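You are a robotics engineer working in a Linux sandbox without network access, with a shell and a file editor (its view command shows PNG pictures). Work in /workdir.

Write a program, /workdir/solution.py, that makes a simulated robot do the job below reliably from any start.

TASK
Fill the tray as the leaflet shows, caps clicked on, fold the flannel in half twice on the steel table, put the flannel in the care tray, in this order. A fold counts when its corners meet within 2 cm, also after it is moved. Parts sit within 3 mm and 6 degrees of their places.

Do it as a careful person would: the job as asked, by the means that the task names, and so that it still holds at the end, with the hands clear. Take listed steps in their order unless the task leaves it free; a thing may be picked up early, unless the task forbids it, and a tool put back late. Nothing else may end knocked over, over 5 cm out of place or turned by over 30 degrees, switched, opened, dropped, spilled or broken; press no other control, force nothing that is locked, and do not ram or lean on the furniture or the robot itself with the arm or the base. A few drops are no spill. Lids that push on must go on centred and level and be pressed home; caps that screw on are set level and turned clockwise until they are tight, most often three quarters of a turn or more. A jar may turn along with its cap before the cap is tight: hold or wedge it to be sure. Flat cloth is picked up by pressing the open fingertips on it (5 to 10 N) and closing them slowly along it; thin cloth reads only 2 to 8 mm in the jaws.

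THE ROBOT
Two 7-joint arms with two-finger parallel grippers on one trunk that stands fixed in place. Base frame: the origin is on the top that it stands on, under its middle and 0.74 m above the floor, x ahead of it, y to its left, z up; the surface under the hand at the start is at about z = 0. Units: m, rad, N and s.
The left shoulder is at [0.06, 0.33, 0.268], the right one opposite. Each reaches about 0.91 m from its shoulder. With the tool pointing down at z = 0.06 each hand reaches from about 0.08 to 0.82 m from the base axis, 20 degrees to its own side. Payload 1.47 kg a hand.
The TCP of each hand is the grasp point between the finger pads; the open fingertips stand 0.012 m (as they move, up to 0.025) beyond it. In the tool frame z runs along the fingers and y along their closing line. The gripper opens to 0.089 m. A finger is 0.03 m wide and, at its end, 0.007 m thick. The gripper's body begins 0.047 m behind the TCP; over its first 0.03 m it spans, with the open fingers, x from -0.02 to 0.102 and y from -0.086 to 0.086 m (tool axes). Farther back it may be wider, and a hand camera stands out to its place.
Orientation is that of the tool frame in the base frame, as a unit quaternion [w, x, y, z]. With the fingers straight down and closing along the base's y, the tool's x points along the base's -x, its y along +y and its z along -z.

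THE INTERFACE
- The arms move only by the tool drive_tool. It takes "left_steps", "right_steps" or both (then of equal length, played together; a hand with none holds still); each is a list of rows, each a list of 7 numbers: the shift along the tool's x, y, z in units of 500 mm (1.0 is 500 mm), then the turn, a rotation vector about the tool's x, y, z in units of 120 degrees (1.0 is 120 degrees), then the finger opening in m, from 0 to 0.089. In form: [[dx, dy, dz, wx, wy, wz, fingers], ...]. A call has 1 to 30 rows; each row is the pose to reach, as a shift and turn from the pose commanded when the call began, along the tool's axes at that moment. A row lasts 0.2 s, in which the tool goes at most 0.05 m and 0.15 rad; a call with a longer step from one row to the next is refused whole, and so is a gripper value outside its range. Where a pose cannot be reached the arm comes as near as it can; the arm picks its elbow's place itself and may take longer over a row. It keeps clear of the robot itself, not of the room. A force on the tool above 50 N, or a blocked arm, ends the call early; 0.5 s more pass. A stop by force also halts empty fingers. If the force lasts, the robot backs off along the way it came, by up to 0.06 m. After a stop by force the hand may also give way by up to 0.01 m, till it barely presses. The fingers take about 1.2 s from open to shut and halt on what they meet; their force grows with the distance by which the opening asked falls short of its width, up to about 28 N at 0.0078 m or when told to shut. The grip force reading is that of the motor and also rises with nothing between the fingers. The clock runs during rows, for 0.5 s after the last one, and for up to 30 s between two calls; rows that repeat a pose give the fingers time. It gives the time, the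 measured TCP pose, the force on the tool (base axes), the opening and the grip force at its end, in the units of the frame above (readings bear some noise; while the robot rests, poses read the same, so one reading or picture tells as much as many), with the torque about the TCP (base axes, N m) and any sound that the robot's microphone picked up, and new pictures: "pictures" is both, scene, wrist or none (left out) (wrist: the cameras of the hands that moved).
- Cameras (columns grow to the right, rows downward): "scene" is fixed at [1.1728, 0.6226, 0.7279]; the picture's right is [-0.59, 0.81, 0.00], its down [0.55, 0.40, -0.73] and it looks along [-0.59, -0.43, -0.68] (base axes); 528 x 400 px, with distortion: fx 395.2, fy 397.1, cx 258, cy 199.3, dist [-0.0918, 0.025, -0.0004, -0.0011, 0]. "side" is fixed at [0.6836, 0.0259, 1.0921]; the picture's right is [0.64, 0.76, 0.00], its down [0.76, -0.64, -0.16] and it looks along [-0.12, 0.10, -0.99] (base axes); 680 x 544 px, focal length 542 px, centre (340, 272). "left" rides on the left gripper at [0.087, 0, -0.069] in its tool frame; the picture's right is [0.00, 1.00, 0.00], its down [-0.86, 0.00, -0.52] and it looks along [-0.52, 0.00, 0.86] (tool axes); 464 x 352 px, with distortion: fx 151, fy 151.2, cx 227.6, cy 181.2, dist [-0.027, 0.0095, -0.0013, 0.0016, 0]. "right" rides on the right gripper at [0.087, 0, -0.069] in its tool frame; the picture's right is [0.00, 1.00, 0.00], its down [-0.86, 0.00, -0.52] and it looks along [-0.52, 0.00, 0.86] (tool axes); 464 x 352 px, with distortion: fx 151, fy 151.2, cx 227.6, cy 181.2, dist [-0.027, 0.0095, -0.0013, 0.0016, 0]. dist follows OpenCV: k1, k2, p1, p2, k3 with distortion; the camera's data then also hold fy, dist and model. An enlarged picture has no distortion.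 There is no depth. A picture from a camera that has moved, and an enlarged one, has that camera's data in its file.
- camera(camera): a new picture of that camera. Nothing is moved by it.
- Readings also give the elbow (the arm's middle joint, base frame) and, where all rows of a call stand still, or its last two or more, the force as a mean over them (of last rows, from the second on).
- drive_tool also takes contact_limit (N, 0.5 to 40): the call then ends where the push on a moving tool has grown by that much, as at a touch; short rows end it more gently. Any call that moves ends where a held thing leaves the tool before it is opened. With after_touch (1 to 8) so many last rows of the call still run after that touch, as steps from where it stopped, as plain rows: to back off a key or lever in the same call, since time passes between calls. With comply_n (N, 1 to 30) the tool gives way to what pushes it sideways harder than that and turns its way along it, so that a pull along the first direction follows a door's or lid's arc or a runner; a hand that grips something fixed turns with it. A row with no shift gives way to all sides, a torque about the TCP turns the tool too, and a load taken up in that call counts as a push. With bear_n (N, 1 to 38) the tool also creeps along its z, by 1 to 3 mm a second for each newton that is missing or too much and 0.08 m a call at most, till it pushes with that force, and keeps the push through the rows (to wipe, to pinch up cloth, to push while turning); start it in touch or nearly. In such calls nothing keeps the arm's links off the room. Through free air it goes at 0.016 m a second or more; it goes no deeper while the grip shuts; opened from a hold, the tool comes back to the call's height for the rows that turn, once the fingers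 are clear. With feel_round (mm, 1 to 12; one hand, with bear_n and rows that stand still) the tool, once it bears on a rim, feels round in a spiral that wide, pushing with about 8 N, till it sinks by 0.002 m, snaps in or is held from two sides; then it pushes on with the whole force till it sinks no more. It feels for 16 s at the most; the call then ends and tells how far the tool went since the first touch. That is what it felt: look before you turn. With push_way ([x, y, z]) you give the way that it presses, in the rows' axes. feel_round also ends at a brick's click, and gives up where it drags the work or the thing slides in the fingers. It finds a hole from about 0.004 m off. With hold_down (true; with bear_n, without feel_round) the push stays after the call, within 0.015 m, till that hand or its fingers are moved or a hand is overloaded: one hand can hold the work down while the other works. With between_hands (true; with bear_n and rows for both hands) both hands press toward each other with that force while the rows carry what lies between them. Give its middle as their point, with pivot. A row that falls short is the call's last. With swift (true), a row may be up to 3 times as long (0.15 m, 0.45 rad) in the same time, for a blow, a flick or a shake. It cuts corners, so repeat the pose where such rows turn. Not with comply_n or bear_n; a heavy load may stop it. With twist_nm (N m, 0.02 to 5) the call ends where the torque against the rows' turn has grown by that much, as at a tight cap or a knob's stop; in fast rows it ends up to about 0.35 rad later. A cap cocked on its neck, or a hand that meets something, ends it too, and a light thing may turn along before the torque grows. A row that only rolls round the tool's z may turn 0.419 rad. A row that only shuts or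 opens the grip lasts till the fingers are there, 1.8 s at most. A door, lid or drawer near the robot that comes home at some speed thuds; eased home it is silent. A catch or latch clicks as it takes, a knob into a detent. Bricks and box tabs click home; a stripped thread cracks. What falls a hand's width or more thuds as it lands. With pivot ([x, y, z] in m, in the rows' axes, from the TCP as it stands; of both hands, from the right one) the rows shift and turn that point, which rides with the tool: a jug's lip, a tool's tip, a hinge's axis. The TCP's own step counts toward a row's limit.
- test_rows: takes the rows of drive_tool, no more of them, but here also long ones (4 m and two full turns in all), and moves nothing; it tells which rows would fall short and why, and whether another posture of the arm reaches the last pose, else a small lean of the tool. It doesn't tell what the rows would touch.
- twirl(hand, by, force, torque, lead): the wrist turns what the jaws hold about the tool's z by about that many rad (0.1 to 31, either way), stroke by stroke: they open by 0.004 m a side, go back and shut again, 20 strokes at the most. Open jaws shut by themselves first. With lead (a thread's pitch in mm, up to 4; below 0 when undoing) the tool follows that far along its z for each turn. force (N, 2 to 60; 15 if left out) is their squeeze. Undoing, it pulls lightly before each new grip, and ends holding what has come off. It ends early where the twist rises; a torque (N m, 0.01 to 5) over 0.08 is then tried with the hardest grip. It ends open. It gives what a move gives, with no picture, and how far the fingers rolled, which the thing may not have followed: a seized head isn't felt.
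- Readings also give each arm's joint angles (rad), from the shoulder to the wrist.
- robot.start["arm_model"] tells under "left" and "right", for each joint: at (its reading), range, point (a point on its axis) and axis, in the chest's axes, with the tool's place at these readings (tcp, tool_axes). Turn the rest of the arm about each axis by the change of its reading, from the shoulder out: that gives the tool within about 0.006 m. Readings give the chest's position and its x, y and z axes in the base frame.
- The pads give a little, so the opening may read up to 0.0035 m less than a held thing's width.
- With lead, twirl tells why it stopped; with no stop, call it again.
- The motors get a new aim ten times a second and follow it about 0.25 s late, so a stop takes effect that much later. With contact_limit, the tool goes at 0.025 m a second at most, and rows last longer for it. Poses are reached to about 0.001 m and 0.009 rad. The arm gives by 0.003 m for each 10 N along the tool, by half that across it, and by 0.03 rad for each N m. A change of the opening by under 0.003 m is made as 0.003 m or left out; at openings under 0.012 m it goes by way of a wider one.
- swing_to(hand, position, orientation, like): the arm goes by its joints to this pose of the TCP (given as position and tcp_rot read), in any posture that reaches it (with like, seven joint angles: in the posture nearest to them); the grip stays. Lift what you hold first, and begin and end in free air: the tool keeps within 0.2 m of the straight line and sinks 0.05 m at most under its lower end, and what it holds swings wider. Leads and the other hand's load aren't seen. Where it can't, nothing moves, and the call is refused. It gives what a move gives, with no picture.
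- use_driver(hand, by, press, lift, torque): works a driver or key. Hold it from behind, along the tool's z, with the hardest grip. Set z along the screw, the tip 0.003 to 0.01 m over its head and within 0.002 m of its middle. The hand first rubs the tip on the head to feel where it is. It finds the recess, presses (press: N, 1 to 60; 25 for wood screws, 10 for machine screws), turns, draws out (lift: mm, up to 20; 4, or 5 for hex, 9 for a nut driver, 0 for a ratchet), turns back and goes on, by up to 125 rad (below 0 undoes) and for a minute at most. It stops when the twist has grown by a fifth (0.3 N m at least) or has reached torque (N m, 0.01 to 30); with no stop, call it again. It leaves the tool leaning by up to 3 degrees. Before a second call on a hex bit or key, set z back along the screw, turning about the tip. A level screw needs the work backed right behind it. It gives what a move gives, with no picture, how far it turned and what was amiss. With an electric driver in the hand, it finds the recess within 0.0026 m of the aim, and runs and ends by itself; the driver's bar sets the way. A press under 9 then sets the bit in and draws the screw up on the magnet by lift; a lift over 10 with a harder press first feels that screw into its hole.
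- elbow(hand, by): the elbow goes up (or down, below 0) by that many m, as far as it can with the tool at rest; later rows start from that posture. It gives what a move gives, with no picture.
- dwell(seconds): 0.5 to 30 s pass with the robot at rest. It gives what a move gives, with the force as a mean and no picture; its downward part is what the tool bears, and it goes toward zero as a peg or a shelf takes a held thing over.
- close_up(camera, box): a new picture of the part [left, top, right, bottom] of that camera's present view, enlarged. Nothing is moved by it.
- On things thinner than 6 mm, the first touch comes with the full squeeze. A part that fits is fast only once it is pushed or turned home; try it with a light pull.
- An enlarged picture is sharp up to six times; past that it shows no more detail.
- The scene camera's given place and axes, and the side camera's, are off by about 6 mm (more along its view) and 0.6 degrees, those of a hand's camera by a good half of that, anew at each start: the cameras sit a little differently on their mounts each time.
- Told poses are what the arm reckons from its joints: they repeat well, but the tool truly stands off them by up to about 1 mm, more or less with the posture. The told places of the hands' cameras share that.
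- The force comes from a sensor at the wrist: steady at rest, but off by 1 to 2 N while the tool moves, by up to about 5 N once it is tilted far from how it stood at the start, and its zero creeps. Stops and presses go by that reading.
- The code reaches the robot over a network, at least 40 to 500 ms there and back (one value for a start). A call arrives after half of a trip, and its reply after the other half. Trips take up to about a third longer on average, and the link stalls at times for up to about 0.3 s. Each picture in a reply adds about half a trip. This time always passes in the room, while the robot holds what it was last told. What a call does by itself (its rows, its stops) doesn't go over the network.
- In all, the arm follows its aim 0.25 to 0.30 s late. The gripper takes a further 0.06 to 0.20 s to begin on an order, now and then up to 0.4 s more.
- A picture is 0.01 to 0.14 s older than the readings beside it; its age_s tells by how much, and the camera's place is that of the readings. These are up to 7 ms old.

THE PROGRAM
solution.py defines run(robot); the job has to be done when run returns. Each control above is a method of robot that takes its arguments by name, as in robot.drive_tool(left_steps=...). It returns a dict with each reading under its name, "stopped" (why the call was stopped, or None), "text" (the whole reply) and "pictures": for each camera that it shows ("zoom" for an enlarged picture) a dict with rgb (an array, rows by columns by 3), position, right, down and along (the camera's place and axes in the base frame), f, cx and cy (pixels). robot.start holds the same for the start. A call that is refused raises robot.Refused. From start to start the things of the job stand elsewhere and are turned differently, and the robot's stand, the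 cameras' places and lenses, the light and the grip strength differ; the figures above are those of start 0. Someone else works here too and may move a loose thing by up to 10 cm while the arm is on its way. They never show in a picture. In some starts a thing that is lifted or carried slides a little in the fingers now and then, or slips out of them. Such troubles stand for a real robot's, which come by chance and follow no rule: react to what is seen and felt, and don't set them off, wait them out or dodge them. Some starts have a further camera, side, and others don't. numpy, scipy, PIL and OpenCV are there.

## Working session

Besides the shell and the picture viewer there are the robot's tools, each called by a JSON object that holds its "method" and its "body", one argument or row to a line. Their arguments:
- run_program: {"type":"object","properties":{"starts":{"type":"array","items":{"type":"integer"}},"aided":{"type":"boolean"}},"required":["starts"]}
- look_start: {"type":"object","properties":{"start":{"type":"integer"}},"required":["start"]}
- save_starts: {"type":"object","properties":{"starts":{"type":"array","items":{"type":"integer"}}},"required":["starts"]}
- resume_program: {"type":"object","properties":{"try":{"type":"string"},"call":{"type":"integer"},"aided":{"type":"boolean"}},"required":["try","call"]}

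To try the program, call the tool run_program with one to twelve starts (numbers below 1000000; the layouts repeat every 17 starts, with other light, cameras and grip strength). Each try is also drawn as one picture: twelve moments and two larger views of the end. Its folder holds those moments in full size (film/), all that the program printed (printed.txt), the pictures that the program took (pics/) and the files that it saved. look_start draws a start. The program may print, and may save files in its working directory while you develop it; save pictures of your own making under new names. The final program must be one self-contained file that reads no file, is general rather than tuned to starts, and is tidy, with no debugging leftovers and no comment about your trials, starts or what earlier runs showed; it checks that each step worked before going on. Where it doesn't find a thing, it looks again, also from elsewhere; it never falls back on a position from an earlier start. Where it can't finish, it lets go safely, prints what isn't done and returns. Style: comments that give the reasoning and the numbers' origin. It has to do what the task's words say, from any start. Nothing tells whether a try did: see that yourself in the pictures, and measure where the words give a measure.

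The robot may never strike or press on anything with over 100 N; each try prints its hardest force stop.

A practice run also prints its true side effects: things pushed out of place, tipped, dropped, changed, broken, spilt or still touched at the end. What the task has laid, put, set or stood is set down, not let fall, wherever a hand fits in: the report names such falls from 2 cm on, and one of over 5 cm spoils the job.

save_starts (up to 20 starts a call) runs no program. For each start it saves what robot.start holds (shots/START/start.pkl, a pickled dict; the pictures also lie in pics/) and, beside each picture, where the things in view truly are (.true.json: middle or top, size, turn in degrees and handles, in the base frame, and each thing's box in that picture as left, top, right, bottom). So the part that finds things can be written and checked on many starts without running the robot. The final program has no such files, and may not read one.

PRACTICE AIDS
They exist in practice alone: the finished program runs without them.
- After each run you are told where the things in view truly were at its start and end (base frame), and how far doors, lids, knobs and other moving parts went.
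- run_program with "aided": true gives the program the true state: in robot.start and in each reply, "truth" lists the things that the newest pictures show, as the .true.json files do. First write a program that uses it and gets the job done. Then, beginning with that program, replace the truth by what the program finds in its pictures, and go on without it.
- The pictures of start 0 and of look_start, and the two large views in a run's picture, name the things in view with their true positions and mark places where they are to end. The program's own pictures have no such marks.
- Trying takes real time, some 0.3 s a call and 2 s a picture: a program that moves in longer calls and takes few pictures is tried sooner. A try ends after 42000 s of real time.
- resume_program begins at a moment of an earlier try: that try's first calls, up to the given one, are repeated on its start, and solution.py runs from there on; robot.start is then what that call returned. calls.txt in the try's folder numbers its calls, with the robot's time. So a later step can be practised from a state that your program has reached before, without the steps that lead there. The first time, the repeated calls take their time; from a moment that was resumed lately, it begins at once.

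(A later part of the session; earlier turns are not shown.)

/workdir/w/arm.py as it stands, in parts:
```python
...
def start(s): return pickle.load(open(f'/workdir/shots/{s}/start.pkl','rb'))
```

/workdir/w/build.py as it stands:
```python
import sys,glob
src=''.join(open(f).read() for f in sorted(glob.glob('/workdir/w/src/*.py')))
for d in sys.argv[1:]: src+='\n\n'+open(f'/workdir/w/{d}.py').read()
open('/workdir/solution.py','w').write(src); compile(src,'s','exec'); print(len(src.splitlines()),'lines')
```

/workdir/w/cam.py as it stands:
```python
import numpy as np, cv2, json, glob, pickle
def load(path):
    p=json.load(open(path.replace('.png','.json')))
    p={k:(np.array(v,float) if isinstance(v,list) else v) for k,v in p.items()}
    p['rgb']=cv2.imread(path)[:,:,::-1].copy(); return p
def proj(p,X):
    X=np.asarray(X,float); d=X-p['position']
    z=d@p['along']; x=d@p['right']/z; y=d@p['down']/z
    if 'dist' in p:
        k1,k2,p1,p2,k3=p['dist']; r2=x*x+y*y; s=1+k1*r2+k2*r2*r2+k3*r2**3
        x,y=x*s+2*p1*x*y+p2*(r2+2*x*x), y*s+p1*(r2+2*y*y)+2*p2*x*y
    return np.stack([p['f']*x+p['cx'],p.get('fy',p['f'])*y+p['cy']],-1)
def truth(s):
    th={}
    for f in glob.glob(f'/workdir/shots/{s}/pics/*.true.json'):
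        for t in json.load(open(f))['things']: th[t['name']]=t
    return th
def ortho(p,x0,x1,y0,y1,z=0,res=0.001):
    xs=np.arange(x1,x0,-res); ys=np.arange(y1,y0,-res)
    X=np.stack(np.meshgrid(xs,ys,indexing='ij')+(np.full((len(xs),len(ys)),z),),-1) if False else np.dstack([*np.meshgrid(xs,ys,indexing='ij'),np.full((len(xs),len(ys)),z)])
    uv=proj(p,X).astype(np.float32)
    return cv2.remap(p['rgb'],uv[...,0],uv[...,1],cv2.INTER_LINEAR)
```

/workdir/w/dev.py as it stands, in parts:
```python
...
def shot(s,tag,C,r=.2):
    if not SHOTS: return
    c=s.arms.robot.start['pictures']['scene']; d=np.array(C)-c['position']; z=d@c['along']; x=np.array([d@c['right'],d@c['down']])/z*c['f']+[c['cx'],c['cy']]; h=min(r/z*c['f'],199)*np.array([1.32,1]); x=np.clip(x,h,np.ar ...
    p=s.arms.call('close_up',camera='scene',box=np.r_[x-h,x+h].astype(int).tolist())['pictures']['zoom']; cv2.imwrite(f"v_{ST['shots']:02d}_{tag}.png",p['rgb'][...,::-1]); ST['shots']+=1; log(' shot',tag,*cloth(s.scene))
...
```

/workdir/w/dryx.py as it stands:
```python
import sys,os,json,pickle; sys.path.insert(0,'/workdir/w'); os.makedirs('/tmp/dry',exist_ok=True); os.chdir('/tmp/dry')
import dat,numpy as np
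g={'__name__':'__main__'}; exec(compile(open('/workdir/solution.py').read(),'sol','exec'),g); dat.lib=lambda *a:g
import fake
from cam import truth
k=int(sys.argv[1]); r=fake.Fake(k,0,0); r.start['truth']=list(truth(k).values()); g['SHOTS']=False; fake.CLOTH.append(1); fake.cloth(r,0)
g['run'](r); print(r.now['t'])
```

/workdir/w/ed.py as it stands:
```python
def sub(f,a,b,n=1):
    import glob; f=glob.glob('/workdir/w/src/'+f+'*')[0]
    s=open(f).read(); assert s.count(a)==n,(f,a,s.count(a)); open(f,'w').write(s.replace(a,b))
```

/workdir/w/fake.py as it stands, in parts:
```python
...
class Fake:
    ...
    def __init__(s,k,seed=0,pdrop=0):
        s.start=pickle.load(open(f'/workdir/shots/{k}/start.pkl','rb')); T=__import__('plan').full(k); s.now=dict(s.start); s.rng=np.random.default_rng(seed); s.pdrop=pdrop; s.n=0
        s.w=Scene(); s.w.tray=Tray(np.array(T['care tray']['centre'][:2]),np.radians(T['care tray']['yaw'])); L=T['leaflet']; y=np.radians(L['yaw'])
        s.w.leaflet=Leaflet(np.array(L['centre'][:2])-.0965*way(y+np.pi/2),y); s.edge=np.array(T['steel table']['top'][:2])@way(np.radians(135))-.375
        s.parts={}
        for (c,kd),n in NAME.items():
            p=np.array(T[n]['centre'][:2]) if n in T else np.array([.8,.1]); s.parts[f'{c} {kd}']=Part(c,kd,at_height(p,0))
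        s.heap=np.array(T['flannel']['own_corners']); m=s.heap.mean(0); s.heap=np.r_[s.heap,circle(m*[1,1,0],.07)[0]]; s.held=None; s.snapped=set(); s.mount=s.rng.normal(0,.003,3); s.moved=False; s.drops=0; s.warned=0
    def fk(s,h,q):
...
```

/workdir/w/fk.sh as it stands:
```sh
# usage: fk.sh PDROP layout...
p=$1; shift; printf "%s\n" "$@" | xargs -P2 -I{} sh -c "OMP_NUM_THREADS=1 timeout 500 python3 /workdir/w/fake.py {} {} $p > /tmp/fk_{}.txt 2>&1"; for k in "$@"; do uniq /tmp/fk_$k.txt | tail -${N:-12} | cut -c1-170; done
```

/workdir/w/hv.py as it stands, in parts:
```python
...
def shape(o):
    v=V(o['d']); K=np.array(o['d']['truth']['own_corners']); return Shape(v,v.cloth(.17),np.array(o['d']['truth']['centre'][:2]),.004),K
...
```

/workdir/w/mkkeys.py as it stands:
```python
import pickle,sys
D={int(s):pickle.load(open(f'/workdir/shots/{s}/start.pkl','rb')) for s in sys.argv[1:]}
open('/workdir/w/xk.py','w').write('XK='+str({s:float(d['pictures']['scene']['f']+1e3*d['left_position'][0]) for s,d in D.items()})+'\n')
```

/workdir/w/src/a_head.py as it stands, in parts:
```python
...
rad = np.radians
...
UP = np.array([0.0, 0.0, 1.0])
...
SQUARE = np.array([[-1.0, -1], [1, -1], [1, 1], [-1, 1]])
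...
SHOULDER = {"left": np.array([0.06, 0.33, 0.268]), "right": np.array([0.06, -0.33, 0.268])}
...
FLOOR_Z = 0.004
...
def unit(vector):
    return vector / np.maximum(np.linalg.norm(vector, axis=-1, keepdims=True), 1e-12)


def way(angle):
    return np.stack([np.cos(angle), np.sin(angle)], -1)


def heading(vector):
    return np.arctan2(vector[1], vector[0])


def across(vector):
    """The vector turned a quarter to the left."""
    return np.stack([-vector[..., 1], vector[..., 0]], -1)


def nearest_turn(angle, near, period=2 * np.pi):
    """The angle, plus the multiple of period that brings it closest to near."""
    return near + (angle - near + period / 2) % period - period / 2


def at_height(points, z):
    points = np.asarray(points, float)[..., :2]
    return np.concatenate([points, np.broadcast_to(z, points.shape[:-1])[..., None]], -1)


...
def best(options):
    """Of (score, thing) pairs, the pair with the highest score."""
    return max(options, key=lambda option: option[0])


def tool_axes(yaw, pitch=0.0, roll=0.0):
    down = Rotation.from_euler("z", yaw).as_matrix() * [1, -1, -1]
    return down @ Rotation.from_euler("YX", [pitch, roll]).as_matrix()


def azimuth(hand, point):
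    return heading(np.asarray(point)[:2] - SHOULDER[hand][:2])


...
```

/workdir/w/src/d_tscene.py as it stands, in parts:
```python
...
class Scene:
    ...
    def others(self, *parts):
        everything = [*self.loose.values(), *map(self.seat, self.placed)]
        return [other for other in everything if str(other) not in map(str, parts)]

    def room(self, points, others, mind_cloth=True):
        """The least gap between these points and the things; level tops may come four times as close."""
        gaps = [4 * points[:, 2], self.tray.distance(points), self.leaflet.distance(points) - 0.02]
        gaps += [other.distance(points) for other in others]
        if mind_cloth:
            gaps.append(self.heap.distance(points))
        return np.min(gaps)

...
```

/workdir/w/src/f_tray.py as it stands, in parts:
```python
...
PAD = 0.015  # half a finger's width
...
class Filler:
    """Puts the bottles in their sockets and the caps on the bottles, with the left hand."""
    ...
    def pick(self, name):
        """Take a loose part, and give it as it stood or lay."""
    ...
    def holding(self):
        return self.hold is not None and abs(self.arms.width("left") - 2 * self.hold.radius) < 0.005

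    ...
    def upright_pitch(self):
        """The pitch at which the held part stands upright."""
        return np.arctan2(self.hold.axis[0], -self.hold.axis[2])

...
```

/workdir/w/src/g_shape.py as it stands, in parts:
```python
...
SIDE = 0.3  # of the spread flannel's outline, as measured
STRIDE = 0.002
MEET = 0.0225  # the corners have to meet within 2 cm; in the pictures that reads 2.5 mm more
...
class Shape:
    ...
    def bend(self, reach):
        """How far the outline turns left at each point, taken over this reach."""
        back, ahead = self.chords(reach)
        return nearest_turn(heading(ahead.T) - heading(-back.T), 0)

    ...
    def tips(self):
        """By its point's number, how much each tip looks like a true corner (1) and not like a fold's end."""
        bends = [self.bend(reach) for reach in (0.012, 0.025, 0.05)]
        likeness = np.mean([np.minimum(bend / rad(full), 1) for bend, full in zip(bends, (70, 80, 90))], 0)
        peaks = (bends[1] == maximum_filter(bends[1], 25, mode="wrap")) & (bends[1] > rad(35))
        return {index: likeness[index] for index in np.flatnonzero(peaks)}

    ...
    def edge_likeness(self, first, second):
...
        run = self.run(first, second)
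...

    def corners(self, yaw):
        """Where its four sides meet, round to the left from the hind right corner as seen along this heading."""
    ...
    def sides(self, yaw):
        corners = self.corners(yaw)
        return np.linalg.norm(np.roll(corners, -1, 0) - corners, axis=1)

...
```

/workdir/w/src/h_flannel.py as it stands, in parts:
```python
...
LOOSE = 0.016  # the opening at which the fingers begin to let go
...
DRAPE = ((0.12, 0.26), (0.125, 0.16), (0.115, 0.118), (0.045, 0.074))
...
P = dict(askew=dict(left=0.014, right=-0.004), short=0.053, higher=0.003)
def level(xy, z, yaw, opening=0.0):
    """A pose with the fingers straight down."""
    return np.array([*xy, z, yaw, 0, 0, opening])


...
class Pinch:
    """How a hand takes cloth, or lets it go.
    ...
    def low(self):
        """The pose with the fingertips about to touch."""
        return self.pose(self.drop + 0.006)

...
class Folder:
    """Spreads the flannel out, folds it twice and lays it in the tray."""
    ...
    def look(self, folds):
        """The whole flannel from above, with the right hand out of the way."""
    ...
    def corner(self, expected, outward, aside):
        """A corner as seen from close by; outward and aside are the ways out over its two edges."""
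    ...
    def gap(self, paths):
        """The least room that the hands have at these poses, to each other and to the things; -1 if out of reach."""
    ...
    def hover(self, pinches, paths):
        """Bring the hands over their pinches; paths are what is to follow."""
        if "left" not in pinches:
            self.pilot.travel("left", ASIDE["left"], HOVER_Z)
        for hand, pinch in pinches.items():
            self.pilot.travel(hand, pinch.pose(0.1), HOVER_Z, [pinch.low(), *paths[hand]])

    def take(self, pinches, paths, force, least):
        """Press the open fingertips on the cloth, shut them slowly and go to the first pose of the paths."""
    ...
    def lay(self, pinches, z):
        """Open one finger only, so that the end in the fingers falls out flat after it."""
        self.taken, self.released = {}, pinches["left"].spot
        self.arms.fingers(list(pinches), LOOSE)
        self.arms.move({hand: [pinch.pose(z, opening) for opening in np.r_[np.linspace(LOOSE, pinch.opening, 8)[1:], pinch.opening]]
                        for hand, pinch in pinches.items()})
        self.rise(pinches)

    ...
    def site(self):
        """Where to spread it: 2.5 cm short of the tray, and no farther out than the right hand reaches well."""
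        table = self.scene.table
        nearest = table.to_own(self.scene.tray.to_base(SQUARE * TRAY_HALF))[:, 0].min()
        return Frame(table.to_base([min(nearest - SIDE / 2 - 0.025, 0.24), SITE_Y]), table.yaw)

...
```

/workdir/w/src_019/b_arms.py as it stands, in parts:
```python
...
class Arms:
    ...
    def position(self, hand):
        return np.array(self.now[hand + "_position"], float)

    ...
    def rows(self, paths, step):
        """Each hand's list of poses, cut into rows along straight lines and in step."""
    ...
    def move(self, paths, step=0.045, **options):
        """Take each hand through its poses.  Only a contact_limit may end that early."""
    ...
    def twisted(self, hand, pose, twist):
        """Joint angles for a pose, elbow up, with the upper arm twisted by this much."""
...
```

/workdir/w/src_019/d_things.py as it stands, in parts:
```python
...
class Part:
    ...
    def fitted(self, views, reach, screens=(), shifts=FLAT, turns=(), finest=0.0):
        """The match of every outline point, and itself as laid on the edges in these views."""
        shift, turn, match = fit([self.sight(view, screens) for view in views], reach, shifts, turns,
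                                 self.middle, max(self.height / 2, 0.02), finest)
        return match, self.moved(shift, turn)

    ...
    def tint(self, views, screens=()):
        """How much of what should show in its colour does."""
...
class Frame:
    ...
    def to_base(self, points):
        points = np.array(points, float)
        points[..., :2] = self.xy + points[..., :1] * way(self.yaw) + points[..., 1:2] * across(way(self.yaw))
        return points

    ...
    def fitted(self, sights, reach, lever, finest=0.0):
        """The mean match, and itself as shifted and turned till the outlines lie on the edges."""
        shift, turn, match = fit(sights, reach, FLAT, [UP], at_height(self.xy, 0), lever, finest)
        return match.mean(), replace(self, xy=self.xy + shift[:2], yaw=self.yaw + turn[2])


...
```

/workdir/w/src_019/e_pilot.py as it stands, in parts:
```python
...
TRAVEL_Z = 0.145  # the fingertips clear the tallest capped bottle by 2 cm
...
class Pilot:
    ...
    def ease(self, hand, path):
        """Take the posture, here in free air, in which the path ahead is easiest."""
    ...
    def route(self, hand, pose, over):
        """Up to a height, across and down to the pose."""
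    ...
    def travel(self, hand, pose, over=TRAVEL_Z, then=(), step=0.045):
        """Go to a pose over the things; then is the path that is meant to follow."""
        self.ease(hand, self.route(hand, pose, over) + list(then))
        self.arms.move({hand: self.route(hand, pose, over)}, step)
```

```bash
cd /workdir/w; python3 - <<'E'
from ed import sub
# 1 placed parts are not found again
sub('d_ts','''            if sureness > least and str(guess) not in self.loose and not any(map(guess.overlaps, taken)):''',
'''            if sureness > least and str(guess) not in map(str, self.others()) and not any(map(guess.overlaps, taken)):''')
# 2
sub('g_','1: ((SIDE, 0.148), -0.012,','1: ((SIDE, 0.148), -0.018,')
# 3 far parts
sub('f_','''            for pitch in rad([0, 10, 20, 30]):
                # A leaning finger has a lower corner, and the part is taken toward that corner.
                on_tips = np.array([-PAD * np.sin(pitch), 0, tip])
''','''            far = np.linalg.norm(part.base[:2] - SHOULDER["left"][:2]) > FAR
            for pitch in rad([0, 10, 20, 30] + [45, 55] * bool(far)):
                # A leaning finger has a lower corner, and the part is taken toward that corner.
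                on_tips = np.array([-PAD * np.sin(pitch), 0, tip - 0.004 * (pitch > LEANING)])
''')
sub('f_','''STEEPEST, FLATTEST =''','''FAR, LEANING = 0.78, rad(35)  # this far from the shoulder, a part may have to be fetched with the hand pitched farther
STEEPEST, FLATTEST =''')
sub('f_','''                elif self.pick(name).upright:''','''                elif self.pick(name).upright and self.upright_pitch() < LEANING:''')
# 4 carry low
sub('f_','''        swept = np.concatenate([at_height(pose, 0) + body @ tool_axes(*pose[3:6]).T
                                for pose in self.arms.rows({"left": [stance.pose()]}, 0.01)["left"]])
        over = next((z for z in np.arange(self.arms.position("left")[2] + 0.015, 0.2, 0.01)
                     if self.scene.room(swept + (z - 0.01) * UP, self.scene.others()) > 0.012), 0.2)
        if abs(stance.pitch - self.arms.pose("left")[4]) > rad(10):
            over = max(over, TRAVEL_Z + 0.03)
        self.pilot.travel("left", stance.pose(rise * UP), over, [stance.pose()], step=0.03)
''','''        arms, goal, pitch = self.arms, stance.pose(rise * UP), self.arms.pose("left")[4]
        if abs(stance.pitch - pitch) > rad(10) or max(pitch, stance.pitch) > LEANING:
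            return self.pilot.travel("left", goal, TRAVEL_Z + 0.03, [stance.pose()], step=0.03)
        self.pilot.ease("left", self.pilot.route("left", goal, 0) + [stance.pose()])
        path = arms.rows({"left": self.pilot.route("left", goal, 0)}, 0.01)["left"]
        needs = []
        for pose in path:
            points = at_height(pose, 0) + body @ tool_axes(*pose[3:6]).T
            # It stays 1 cm over any cap, found or not.
            needs.append(next((z for z in np.arange(0.036 - points[:, 2].min(), 0.2, 0.01)
                               if self.scene.room(points + (z - 0.01) * UP, self.scene.others()) > 0.012), 0.2))
        needs[0], needs[-1] = max(needs[0], arms.position("left")[2]), goal[2]
        # It rises by 1 cm for each cm of its way, and is up 3 cm early.
        ahead = np.abs(np.subtract.outer(*[np.arange(len(path))] * 2))
        path[:, 2] = np.max(needs - 0.01 * np.maximum(ahead - 3, 0), 1)
        arms.move({"left": [*path[:-1:3], path[-1], goal]}, 0.032)
''')
# 5 tips
sub('g_','''        """The outline from one corner to the next is as long as the flannel's side and has no notch: 0 at best."""
        run = self.run(first, second)
        notch = max(0, -self.bend(0.025)[run].min() - rad(15))
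        return -abs(len(run) * STRIDE - SIDE) / 0.3 - 0.2 * notch
''','''        """The outline from one corner to the next is a little shorter than a side, and has no tip in it: 0 at best."""
        run = self.run(first, second)
        # The weights are fitted to heaps whose true corners were known.
        bulge = self.bend(0.025)[run[12:-12]].max(initial=rad(15)) - rad(15)
        stretch = max(np.linalg.norm(self.points[first] - self.points[second]) - SIDE - 0.005, 0)
        return -5.5 * abs(len(run) * STRIDE - 0.29) - 3.5 * stretch - 0.4 * bulge
''')
sub('h_','''        for right in shape.tips:
            for left in shape.tips:
                places = shape.points[[right, left]]
                if np.linalg.norm(places[1] - places[0]) > 0.16:
                    options.append((shape.tips[right] + shape.tips[left] + shape.edge_likeness(right, left),
                                    {"right": right, "left": left}))
''','''        for first, second in permutations(shape.tips, 2):
            if np.linalg.norm(shape.points[first] - shape.points[second]) > 0.16:
                likeness = shape.tips[first] + shape.tips[second] + shape.edge_likeness(first, second)
                # Taken from the far side, the flannel is turned over, and its corners may be left twisted.
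                options += [(likeness, {"right": first, "left": second}), (likeness - 0.2, {"right": second, "left": first})]
''')
sub('a_','from functools import cached_property\n','from functools import cached_property\nfrom itertools import permutations\n')
sub('h_','''        self.tried.append(self.site().to_base(SQUARE[:2] * SIDE / 2))''','''        self.tried = [self.site().to_base(SQUARE[:2] * SIDE / 2)]''')
E
python3 build.py; N=14 bash fk.sh 0 4 9
```

```text
2071 lines
   gaps [24. 24.] [-7, -38]
spread None 365 [0.24 0.2 ] [ 0.9  0.6 -0.4  1.6  0.3  1.  -1.1] [-0.5 -0.4  0.9  2.7  0.5  0.8  0. ]
   gaps [24.] [0, 0]
first_fold True 400 [0.24 0.2 ] [ 0.8  0.7 -0.1  1.5  0.1  1.   1.4] [ 0.7 -0.2 -0.4  2.6 -0.1  0.7 -0.4]
   gaps [17.] [-90]
second_fold True 431 [0.24 0.2 ] [ 1.1  0.5 -0.1  1.6  0.   1.   0.2] [ 0.3 -0.8 -0.7  2.3 -0.5  1.5 -0.6]
   gaps [   23. -1000.     4.    -8.] [-90]
   stow yaws [-90.  90.]
stow True 468 [0.24 0.2 ] [ 0.3  0.2 -0.3  2.1  0.2  0.9  2.2] [ 0.3 -0.8 -0.7  2.3 -0.5  1.5 -0.6]
Done: the tray is filled and the folded flannel lies in it.
END ['4', '4', '0'] robot s 476 pics 76 real 26 off [] snapped 5
   gaps [24. 24.] [21, -26]
spread None 382 [0.24 0.21] [ 1.   0.3 -0.4  2.1  0.2  0.8 -1.1] [ 0.  -0.5  0.7  2.8  0.4  0.8  0.3]
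   gaps [24.] [0, 0]
first_fold True 418 [0.24 0.21] [ 0.5  0.3  0.1  2.  -0.1  0.8  1.5] [ 0.7 -0.3 -0.1  2.7 -0.   0.7 -0.2]
   gaps [24.] [-90]
second_fold True 449 [0.24 0.21] [ 1.   0.2  0.1  2.1 -0.   0.8  0.4] [ 0.3 -0.8 -0.7  2.3 -0.5  1.5 -0.6]
   gaps [   22.     7. -1000.    -8.] [-90]
   stow yaws [-90.  90.]
stow True 486 [0.24 0.21] [-0.2  0.2  0.   2.2  0.1  0.9  2.1] [ 0.3 -0.8 -0.7  2.3 -0.5  1.5 -0.6]
Done: the tray is filled and the folded flannel lies in it.
END ['9', '9', '0'] robot s 493 pics 78 real 26 off [] snapped 5
```

```bash
cd /workdir/w; python3 - <<'E'
s=open('fake.py').read()
s=s.replace("        s.heap=np.array(T['flannel']['own_corners']); m=","""        if os.environ.get('FARP'):
            n,d=os.environ['FARP'].split(':'); p=s.parts[n]; sh=np.array([.06,.33]); s.parts[n]=replace(p,base=at_height(sh+float(d)*way(np.radians(float(os.environ.get('AZ',5)))),0))
        s.heap=np.array(T['flannel']['own_corners']); m=""",1)
open('fake.py','w').write(s)
E
for f in "red cap:0.82" "blue bottle:0.825"; do FARP="$f" N=40 bash fk.sh 0 4 9 | grep -v "gaps\|spread\|fold\|stow"; done; N=40 bash fk.sh 0.05 1 3 7 11| grep -v "gaps\|spread\|fold\|stow"
```

```text
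END ['4', '4', '0'] robot s 523 pics 84 real 30 off [] snapped 5
END ['9', '9', '0'] robot s 535 pics 85 real 30 off [] snapped 5
END ['4', '4', '0'] robot s 520 pics 83 real 32 off [] snapped 5
END ['9', '9', '0'] robot s 511 pics 83 real 32 off [] snapped 5
   DROP yellow bottle [0.5  0.32 0.02] [ 0.2 -1.   0. ]
Setback with the yellow bottle: it is not to be seen in the fingers
   DROP blue bottle [0.65 0.46 0.01] [-0.4  0.9  0. ]
Setback with the blue bottle: it is not to be seen in the fingers
   DROP orange bottle [0.77 0.28 0.01] [-0.9  0.5  0. ]
Setback with the orange bottle: it is not to be seen in the fingers
END ['1', '1', '0.05'] robot s 763 pics 149 real 108 off [] snapped 5
   DROP orange bottle [0.52 0.3  0.02] [1.  0.3 0. ]
Setback with the orange bottle: it is not to be seen in the fingers
   DROP white bottle [0.77 0.37 0.02] [-0.8  0.6  0. ]
Setback with the white bottle: it is not to be seen in the fingers
   DROP red bottle [0.71 0.41 0.01] [1.  0.1 0. ]
Setback with the red bottle: it is not to be seen in the fingers
END ['3', '3', '0.05'] robot s 853 pics 162 real 128 off [] snapped 5
   DROP orange bottle [0.8  0.35 0.01] [-0.8 -0.6  0. ]
Setback with the orange bottle: it is not to be seen in the fingers
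   DROP white bottle [0.59 0.35 0.02] [ 1. -0.  0.]
Setback with the white bottle: it is not to be seen in the fingers
   DROP red bottle [0.64 0.47 0.01] [-0.5  0.8  0. ]
Setback with the red bottle: it is not to be seen in the fingers
Setback with the orange bottle: it will not stand up in the clear
Stopped: the orange bottle could not be placed.  Not done: placing the orange bottle, placing the orange cap, placing the blue cap, placing the white cap, placing the yel
END ['7', '7', '0.05'] robot s 1207 pics 299 real 336 off ['orange bottle', 'orange cap', 'blue cap', 'white cap', 'yellow cap', 'red cap'] snapped 0
   DROP orange bottle [0.49 0.28 0.02] [ 0.2 -1.   0. ]
Setback with the orange bottle: it is not to be seen in the fingers
   DROP white bottle [0.55 0.28 0.02] [-0.5  0.9  0. ]
Setback with the white bottle: it is not to be seen in the fingers
   DROP red bottle [0.62 0.14 0.01] [-1.   0.2  0. ]
Setback with the red bottle: it is not to be seen in the fingers
END ['11', '11', '0.05'] robot s 794 pics 158 real 121 off [] snapped 5
```

```bash
cd /workdir/w; timeout 200 python3 -u fake.py 7 7 0.05 t > /tmp/t7.txt 2>&1; grep -n "" /tmp/t7.txt | grep -v "^.*before" | cut -c1-220 | sed -n 1,45p
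```

```text
1:   DROP orange bottle [0.8  0.35 0.01] [-0.8 -0.6  0. ]
2:Setback with the orange bottle: it is not to be seen in the fingers
3:  sort: missed orange bottle [0.8  0.35 0.02] True [0.18, 0.16, 0.23, 0.12, 0.15] [0.2, 0.22, 0.23]
4:   DROP white bottle [0.59 0.35 0.02] [ 1. -0.  0.]
5:Setback with the white bottle: it is not to be seen in the fingers
6:  sort: missed orange bottle [0.8  0.35 0.02] True [0.18, 0.16, 0.23, 0.12, 0.15] [0.21, 0.21, 0.23]
7:   DROP red bottle [0.64 0.47 0.01] [-0.5  0.8  0. ]
8:Setback with the red bottle: it is not to be seen in the fingers
9:  sort: missed orange bottle [0.8  0.35 0.02] True [0.18, 0.16, 0.23, 0.08, 0.12] [0.21, 0.22, 0.23]
10:  rec 3 orange bottle true [-0.8 -0.6  0. ] guess [ 0.  0. -1.] [-254.03 -175.28   38.  ] -> (array([ 0.1, -0.3, -0.9]), array([-254.56, -174.9 ,   22.53]))
11:  room [-80. -20.] -0.012020028195499827 z -0.0009427447389451712 tray -0.012020028195499827 leaf 0.30613892506638163 {'white cap': np.float64(0.01)}
12:  rec 3 orange bottle true [-0.8 -0.6  0. ] guess [ 0.  0. -1.] [-266.56 -180.9     4.53] -> None
13:  rec 3 orange bottle true [-0.8 -0.6  0. ] guess [ 0.  0. -1.] [-254.03 -175.28   38.  ] -> (array([ 0.1, -0.3, -0.9]), array([-254.56, -174.9 ,   22.53]))
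14:  room [-80. -20.] -0.012020028195499827 z -0.0009427447389451712 tray -0.012020028195499827 leaf 0.30613892506638163 {'white cap': np.float64(0.01)}
15:  rec 3 orange bottle true [-0.8 -0.6  0. ] guess [ 0.  0. -1.] [-266.56 -180.9     4.53] -> None
16:  rec 3 orange bottle true [-0.8 -0.6  0. ] guess [ 0.  0. -1.] [-254.03 -175.28   38.  ] -> (array([ 0.1, -0.3, -0.9]), array([-254.56, -174.94,   22.44]))
17:  room [-80. -20.] -0.011997920753006264 z -0.0010364947389451887 tray -0.011997920753006264 leaf 0.30616171115923474 {'white cap': np.float64(0.01)}
18:  rec 3 orange bottle true [-0.8 -0.6  0. ] guess [ 0.  0. -1.] [-266.56 -180.94    4.44] -> None
19:  rec 3 orange bottle true [-0.8 -0.6  0. ] guess [ 0.  0. -1.] [-254.03 -175.28   38.  ] -> (array([ 0.1, -0.3, -0.9]), array([-254.56, -174.94,   22.44]))
20:  room [-80. -20.] -0.011997920753006291 z -0.0010364947389451713 tray -0.011997920753006291 leaf 0.30616171115923474 {'white cap': np.float64(0.01)}
21:  rec 3 orange bottle true [-0.8 -0.6  0. ] guess [ 0.  0. -1.] [-266.56 -180.94    4.44] -> None
22:  rec 3 orange bottle true [-0.8 -0.6  0. ] guess [ 0.  0. -1.] [-254.03 -176.28   38.  ] -> (array([ 0.1, -0.3, -0.9]), array([-254.56, -174.87,   22.53]))
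23:  room [-80. -20.] -0.012042135637993362 z -0.0009427447389451921 tray -0.012042135637993362 leaf 0.3061130906556427 {'white cap': np.float64(0.01)}
24:  rec 3 orange bottle true [-0.8 -0.6  0. ] guess [ 0.  0. -1.] [-266.56 -180.87    4.53] -> None
25:  rec 3 orange bottle true [-0.8 -0.6  0. ] guess [ 0.  0. -1.] [-254.03 -175.28   38.  ] -> (array([ 0.1, -0.3, -0.9]), array([-254.56, -174.94,   22.44]))
26:  room [-80. -20.] -0.011997920753006291 z -0.0010364947389451783 tray -0.011997920753006291 leaf 0.30616171115923474 {'white cap': np.float64(0.01)}
27:  rec 3 orange bottle true [-0.8 -0.6  0. ] guess [ 0.  0. -1.] [-266.56 -180.94    4.44] -> None
28:  rec 3 orange bottle true [-0.8 -0.6  0. ] guess [ 0.  0. -1.] [-254.03 -175.28   38.  ] -> (array([ 0.1, -0.3, -0.9]), array([-254.56, -174.87,   22.53]))
29:  room [-80. -20.] -0.012042135637993362 z -0.0009427447389451643 tray -0.012042135637993362 leaf 0.30611309065564263 {'white cap': np.float64(0.01)}
30:  rec 3 orange bottle true [-0.8 -0.6  0. ] guess [ 0.  0. -1.] [-266.56 -180.87    4.53] -> None
31:  rec 3 orange bottle true [-0.8 -0.6  0. ] guess [ 0.  0. -1.] [-254.03 -176.28   38.  ] -> (array([ 0.1, -0.3, -0.9]), array([-254.56, -174.9 ,   22.44]))
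32:Setback with the orange bottle: it will not stand up in the clear
33:  sort: missed orange bottle [0.8  0.35 0.02] True [0.18, 0.16, 0.23, 0.08, 0.12] [0.2, 0.22, 0.23]
34:  rec 3 white bottle true [ 1. -0.  0.] guess [1. 0. 0.] [ 0.32 -0.19  0.  ] -> (array([ 1., -0.,  0.]), array([ 0.04, -0.  , -0.19]))
35:  set down, pitch 74.0
36:  rec 3 white bottle true [0. 0. 1.] guess [0. 0. 1.] [ 0.11 -0.    0.8 ] -> (array([0., 0., 1.]), array([ 0.01, -0.  ,  0.43]))
37:  rec 3 red bottle true [-0.5  0.8  0. ] guess [-0.5  0.9  0. ] [0.3 0.6 0. ] -> (array([-0.5,  0.8,  0. ]), array([-0.05,  0.03,  0.03]))
38:  set down, pitch 75.0
39:  rec 2 red bottle true [0. 0. 1.] guess [0. 0. 1.] [ 0.04 -0.26  0.33] -> (array([0., 0., 1.]), array([-0.06, -0.07,  0.24]))
40:  rec 3 orange bottle true [-0.8 -0.6  0. ] guess [ 0.  0. -1.] [-254.03 -176.28   38.  ] -> (array([ 0.1, -0.3, -0.9]), array([-254.56, -174.9 ,   22.44]))
41:  room [-80. -20.] -0.012078246880750071 z -0.0010364947389451783 tray -0.012078246880750071 leaf 0.3061358764889224 {'white cap': np.float64(0.01)}
42:  rec 3 orange bottle true [-0.8 -0.6  0. ] guess [ 0.  0. -1.] [-266.56 -180.9     4.44] -> None
43:  rec 3 orange bottle true [-0.8 -0.6  0. ] guess [ 0.  0. -1.] [-254.03 -175.28   38.  ] -> (array([ 0.1, -0.3, -0.9]), array([-254.56, -174.94,   22.44]))
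44:  room [-80. -20.] -0.01205618780582593 z -0.0010364947389451713 tray -0.01205618780582593 leaf 0.30616171115923474 {'white cap': np.float64(0.01)}
45:  rec 3 orange bottle true [-0.8 -0.6  0. ] guess [ 0.  0. -1.] [-266.56 -180.94    4.44] -> None
```

```bash
cd /workdir/w; python3 - <<'E'
from ed import sub
sub('d_th','''    @cached_property
    def rims(self):''','''    @property
    def steady(self):
        """Only what is squat stays upside down."""
        return self.axis[2] > -0.7 or self.rims[-1, 0] > self.height / 4

    @cached_property
    def rims(self):''')
sub('d_ts','''                match, guess = guess.fitted(views, 0.018, finest=0.002)
''','''                if not guess.steady:
                    continue
                match, guess = guess.fitted(views, 0.018, finest=0.002)
''')
sub('e_s','''        return guess if match > 0.24 and guess.tint(views, screens) > 0.3 else None''','''        return guess if match > 0.24 and guess.steady and guess.tint(views, screens) > 0.3 else None''')
E
python3 build.py; N=40 bash fk.sh 0.05 7 5 | grep -v "gaps\|spread\|fold\|stow"
```

```text
2078 lines
   DROP orange bottle [0.8  0.35 0.01] [-0.8 -0.6  0. ]
Setback with the orange bottle: it is not to be seen in the fingers
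   DROP white bottle [0.59 0.35 0.02] [ 1. -0.  0.]
Setback with the white bottle: it is not to be seen in the fingers
   DROP red bottle [0.64 0.47 0.01] [-0.5  0.8  0. ]
Setback with the red bottle: it is not to be seen in the fingers
END ['7', '7', '0.05'] robot s 730 pics 148 real 112 off [] snapped 5
   DROP red bottle [0.75 0.35 0.01] [-1.  -0.2  0. ]
Setback with the red bottle: it is not to be seen in the fingers
   DROP yellow bottle [0.51 0.34 0.02] [-0.1  1.   0. ]
Setback with the yellow bottle: it is not to be seen in the fingers
   DROP white bottle [0.68 0.38 0.02] [-0.6 -0.8  0. ]
Setback with the white bottle: it is not to be seen in the fingers
END ['5', '5', '0.05'] robot s 866 pics 170 real 121 off [] snapped 5
```

```bash
cd /workdir/w; python3 - <<'E'
from ed import sub
sub('h_','short=0.053, higher=0.003)','short=0.053, higher=0.003, drop=0.005)')
sub('h_','0.06, ahead, 0.005)','0.06, ahead, P["drop"])')
E
cat > x5.py <<'E'
CAP=480; MEET=.04
def xkey(robot): f=robot.start['pictures']['scene']['f']+1e3*robot.start['left_position'][0]; return list(XK).index(min(XK,key=lambda s:abs(XK[s]-f)))
# turn, in from end, in from side, opening, drop, force
VARS=dict(A=(0,.048,.045,.062,.013,14),B=(0,.048,.045,.062,.011,10),C=(0,.038,.035,.052,.013,14),D=(90,.045,.048,.062,.012,12),E=(45,.035,.035,.062,.012,12),F=(0,.048,.045,.062,.011,20))
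def xmove(f,sh,name):
    turn,a,b,op,drop,force=VARS[name]; log('MOVE',name)
    c=sh.corners(f.scene.table.yaw); out=unit(c[0]+c[3]-c[1]-c[2]); aside=across(out); z=.014
    o2=-way(f.scene.table.yaw); M=f.site().to_base([-.06,-.06]); end=M+(.075-a)*o2+(.075-b)*across(o2); drawn=way(heading(o2)+rad(turn)); up=way(heading(out)+rad(turn))
    k=((.15-a)*np.cos(rad(turn))+(.15-b)*np.sin(rad(turn)))/.098
    def plan(corner):
        spot=corner-a*out-b*aside; p=Pinch(spot,nearest_turn(heading(across(up)),azimuth('left',spot)),op,-up,drop)
        l=Pinch(end,nearest_turn(heading(across(drawn)),p.yaw),.064,-drawn,.008,LOOSE)
        path=[level(spot-bk*k*up,.03+(h-.03)*k,p.yaw) for bk,h in ((.025,.075),(.07,.175))]+[level(end-bk*k*drawn,.03+(h-FLOOR_Z-.03)*k,l.yaw) for bk,h in ((.12,.185),*DRAPE[1:])]+[l.holding(z)]
        return p,path,l
    p,path,l=plan(c[0]); g=f.gap({'left':[p.low(),*path,l.pose(z)]})
    if g<-.003: log('no room',g); return
    f.hover({'left':p},{'left':path})
    with suppress(Trouble): p,path,l=plan(f.corner(c[0],out,aside))
    f.take({'left':p},{'left':path},force,.004); f.arms.move({'left':path[1:3]},.025); shot(f,'hang',f.arms.position('left')-[0,0,.07],.13); f.arms.move({'left':path[3:]},.025); f.lay({'left':l},z); f.xy=M
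def setup(robot):
    i=xkey(robot); P.update(askew=dict(left=[.014,.018][i//3%2],right=-.004),drop=[.005,.007][i//6%2]); log('VAR',i,P)
    Filler.fill=lambda s:None; Folder.peel=lambda *a:1/0
    def stow(f,sh):
        names=ORDER[i%len(ORDER)]
        for n in names:
            xmove(f,sh,n); sh=f.look(2)
            if f.arms.now['t']>CAP-40 or sh.sides(f.scene.table.yaw).max()>.2: break
        raise RuntimeError('end')
    Folder.stow=stow
ORDER='AEDCB BDECF CAFED DFBAE EBCFA FCADB EDACF DEFBC CEBDA AFCEB BADFE FBEAD'.split()
E
echo ok
```

```text
ok
```

{"method": "save_starts", "body": {
  "starts": [699,709,712,716,726,729,733,743,746,750,760,763]
}}

```text
shots/699: start.pkl, pics/000_scene.true.json, pics/000_right.true.json, pics/000_left.true.json, pics/000_side.true.json
shots/709: start.pkl, pics/000_scene.true.json, pics/000_right.true.json, pics/000_left.true.json, pics/000_side.true.json
shots/712: start.pkl, pics/000_scene.true.json, pics/000_right.true.json, pics/000_left.true.json, pics/000_side.true.json
shots/716: start.pkl, pics/000_scene.true.json, pics/000_right.true.json, pics/000_left.true.json, pics/000_side.true.json
shots/726: start.pkl, pics/000_scene.true.json, pics/000_right.true.json, pics/000_left.true.json, pics/000_side.true.json
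shots/729: start.pkl, pics/000_scene.true.json, pics/000_right.true.json, pics/000_left.true.json, pics/000_side.true.json
shots/733: start.pkl, pics/000_scene.true.json, pics/000_right.true.json, pics/000_left.true.json, pics/000_side.true.json
shots/743: start.pkl, pics/000_scene.true.json, pics/000_right.true.json, pics/000_left.true.json, pics/000_side.true.json
shots/746: start.pkl, pics/000_scene.true.json, pics/000_right.true.json, pics/000_left.true.json, pics/000_side.true.json
shots/750: start.pkl, pics/000_scene.true.json, pics/000_right.true.json, pics/000_left.true.json, pics/000_side.true.json
shots/760: start.pkl, pics/000_scene.true.json, pics/000_right.true.json, pics/000_left.true.json, pics/000_side.true.json
shots/763: start.pkl, pics/000_scene.true.json, pics/000_right.true.json, pics/000_left.true.json, pics/000_side.true.json
```

```bash
cd /workdir/w; python3 mkkeys.py 699 709 712 716 726 729 733 743 746 750 760 763; python3 build.py dev xk x5; for s in 699 709 712; do timeout 200 python3 dryx.py $s 2>&1 | tail -2 | cut -c1-200; grep "MOVE\|no room\|PRINT\|take" /tmp/dry/log.txt | cut -c1-110 | tail -12; done
```

```text
2207 lines

337.4000000000001
[87 162]  take ['second_fold'] {'left': (0.012, [257, 100, 101], 0.0)}
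[99 179] MOVE A
[106 192]  take [] {'left': (0.012, [66, 75, 77], 0.0)}
[116 209] MOVE E
[123 224]  take [] {'left': (0.012, [56, 94, 105], 0.0)}
[133 243] MOVE D
[140 259]  take [] {'left': (0.012, [37, 104, 77], 0.0)}
[150 277] MOVE C
[157 291]  take [] {'left': (0.012, [58, 65, 81], 0.0)}
[167 307] MOVE B
[174 321]  take [] {'left': (0.012, [66, 75, 77], 0.0)}
[184 337] PRINT CRASH ; fs(s)

322.8000000000002
[85 163]  take ['second_fold'] {'left': (0.012, [305, 100, 55], 0.0)}
[95 176] MOVE B
[102 190]  take [] {'left': (0.012, [144, 75, 77], 0.0)}
[110 204] MOVE D
[117 220]  take [] {'left': (0.012, [115, 104, 77], 0.0)}
[125 236] MOVE E
[132 251]  take [] {'left': (0.012, [134, 94, 105], 0.0)}
[140 268] MOVE C
[147 281]  take [] {'left': (0.012, [136, 65, 81], 0.0)}
[155 295] MOVE F
[162 308]  take [] {'left': (0.012, [144, 75, 77], 0.0)}
[170 323] PRINT CRASH ; fs(s)

337.1000000000002
[88 166]  take ['second_fold'] {'left': (0.012, [250, 100, 55], 0.0)}
[98 179] MOVE C
[105 192]  take [] {'left': (0.012, [81, 65, 81], 0.0)}
[115 209] MOVE A
[122 222]  take [] {'left': (0.012, [89, 75, 77], 0.0)}
[132 239] MOVE F
[139 252]  take [] {'left': (0.012, [89, 75, 77], 0.0)}
[149 268] MOVE E
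[156 283]  take [] {'left': (0.012, [79, 95, 105], 0.0)}
[166 303] MOVE D
[173 318]  take [] {'left': (0.012, [59, 104, 77], 0.0)}
[183 337] PRINT CRASH ; fs(s)
```

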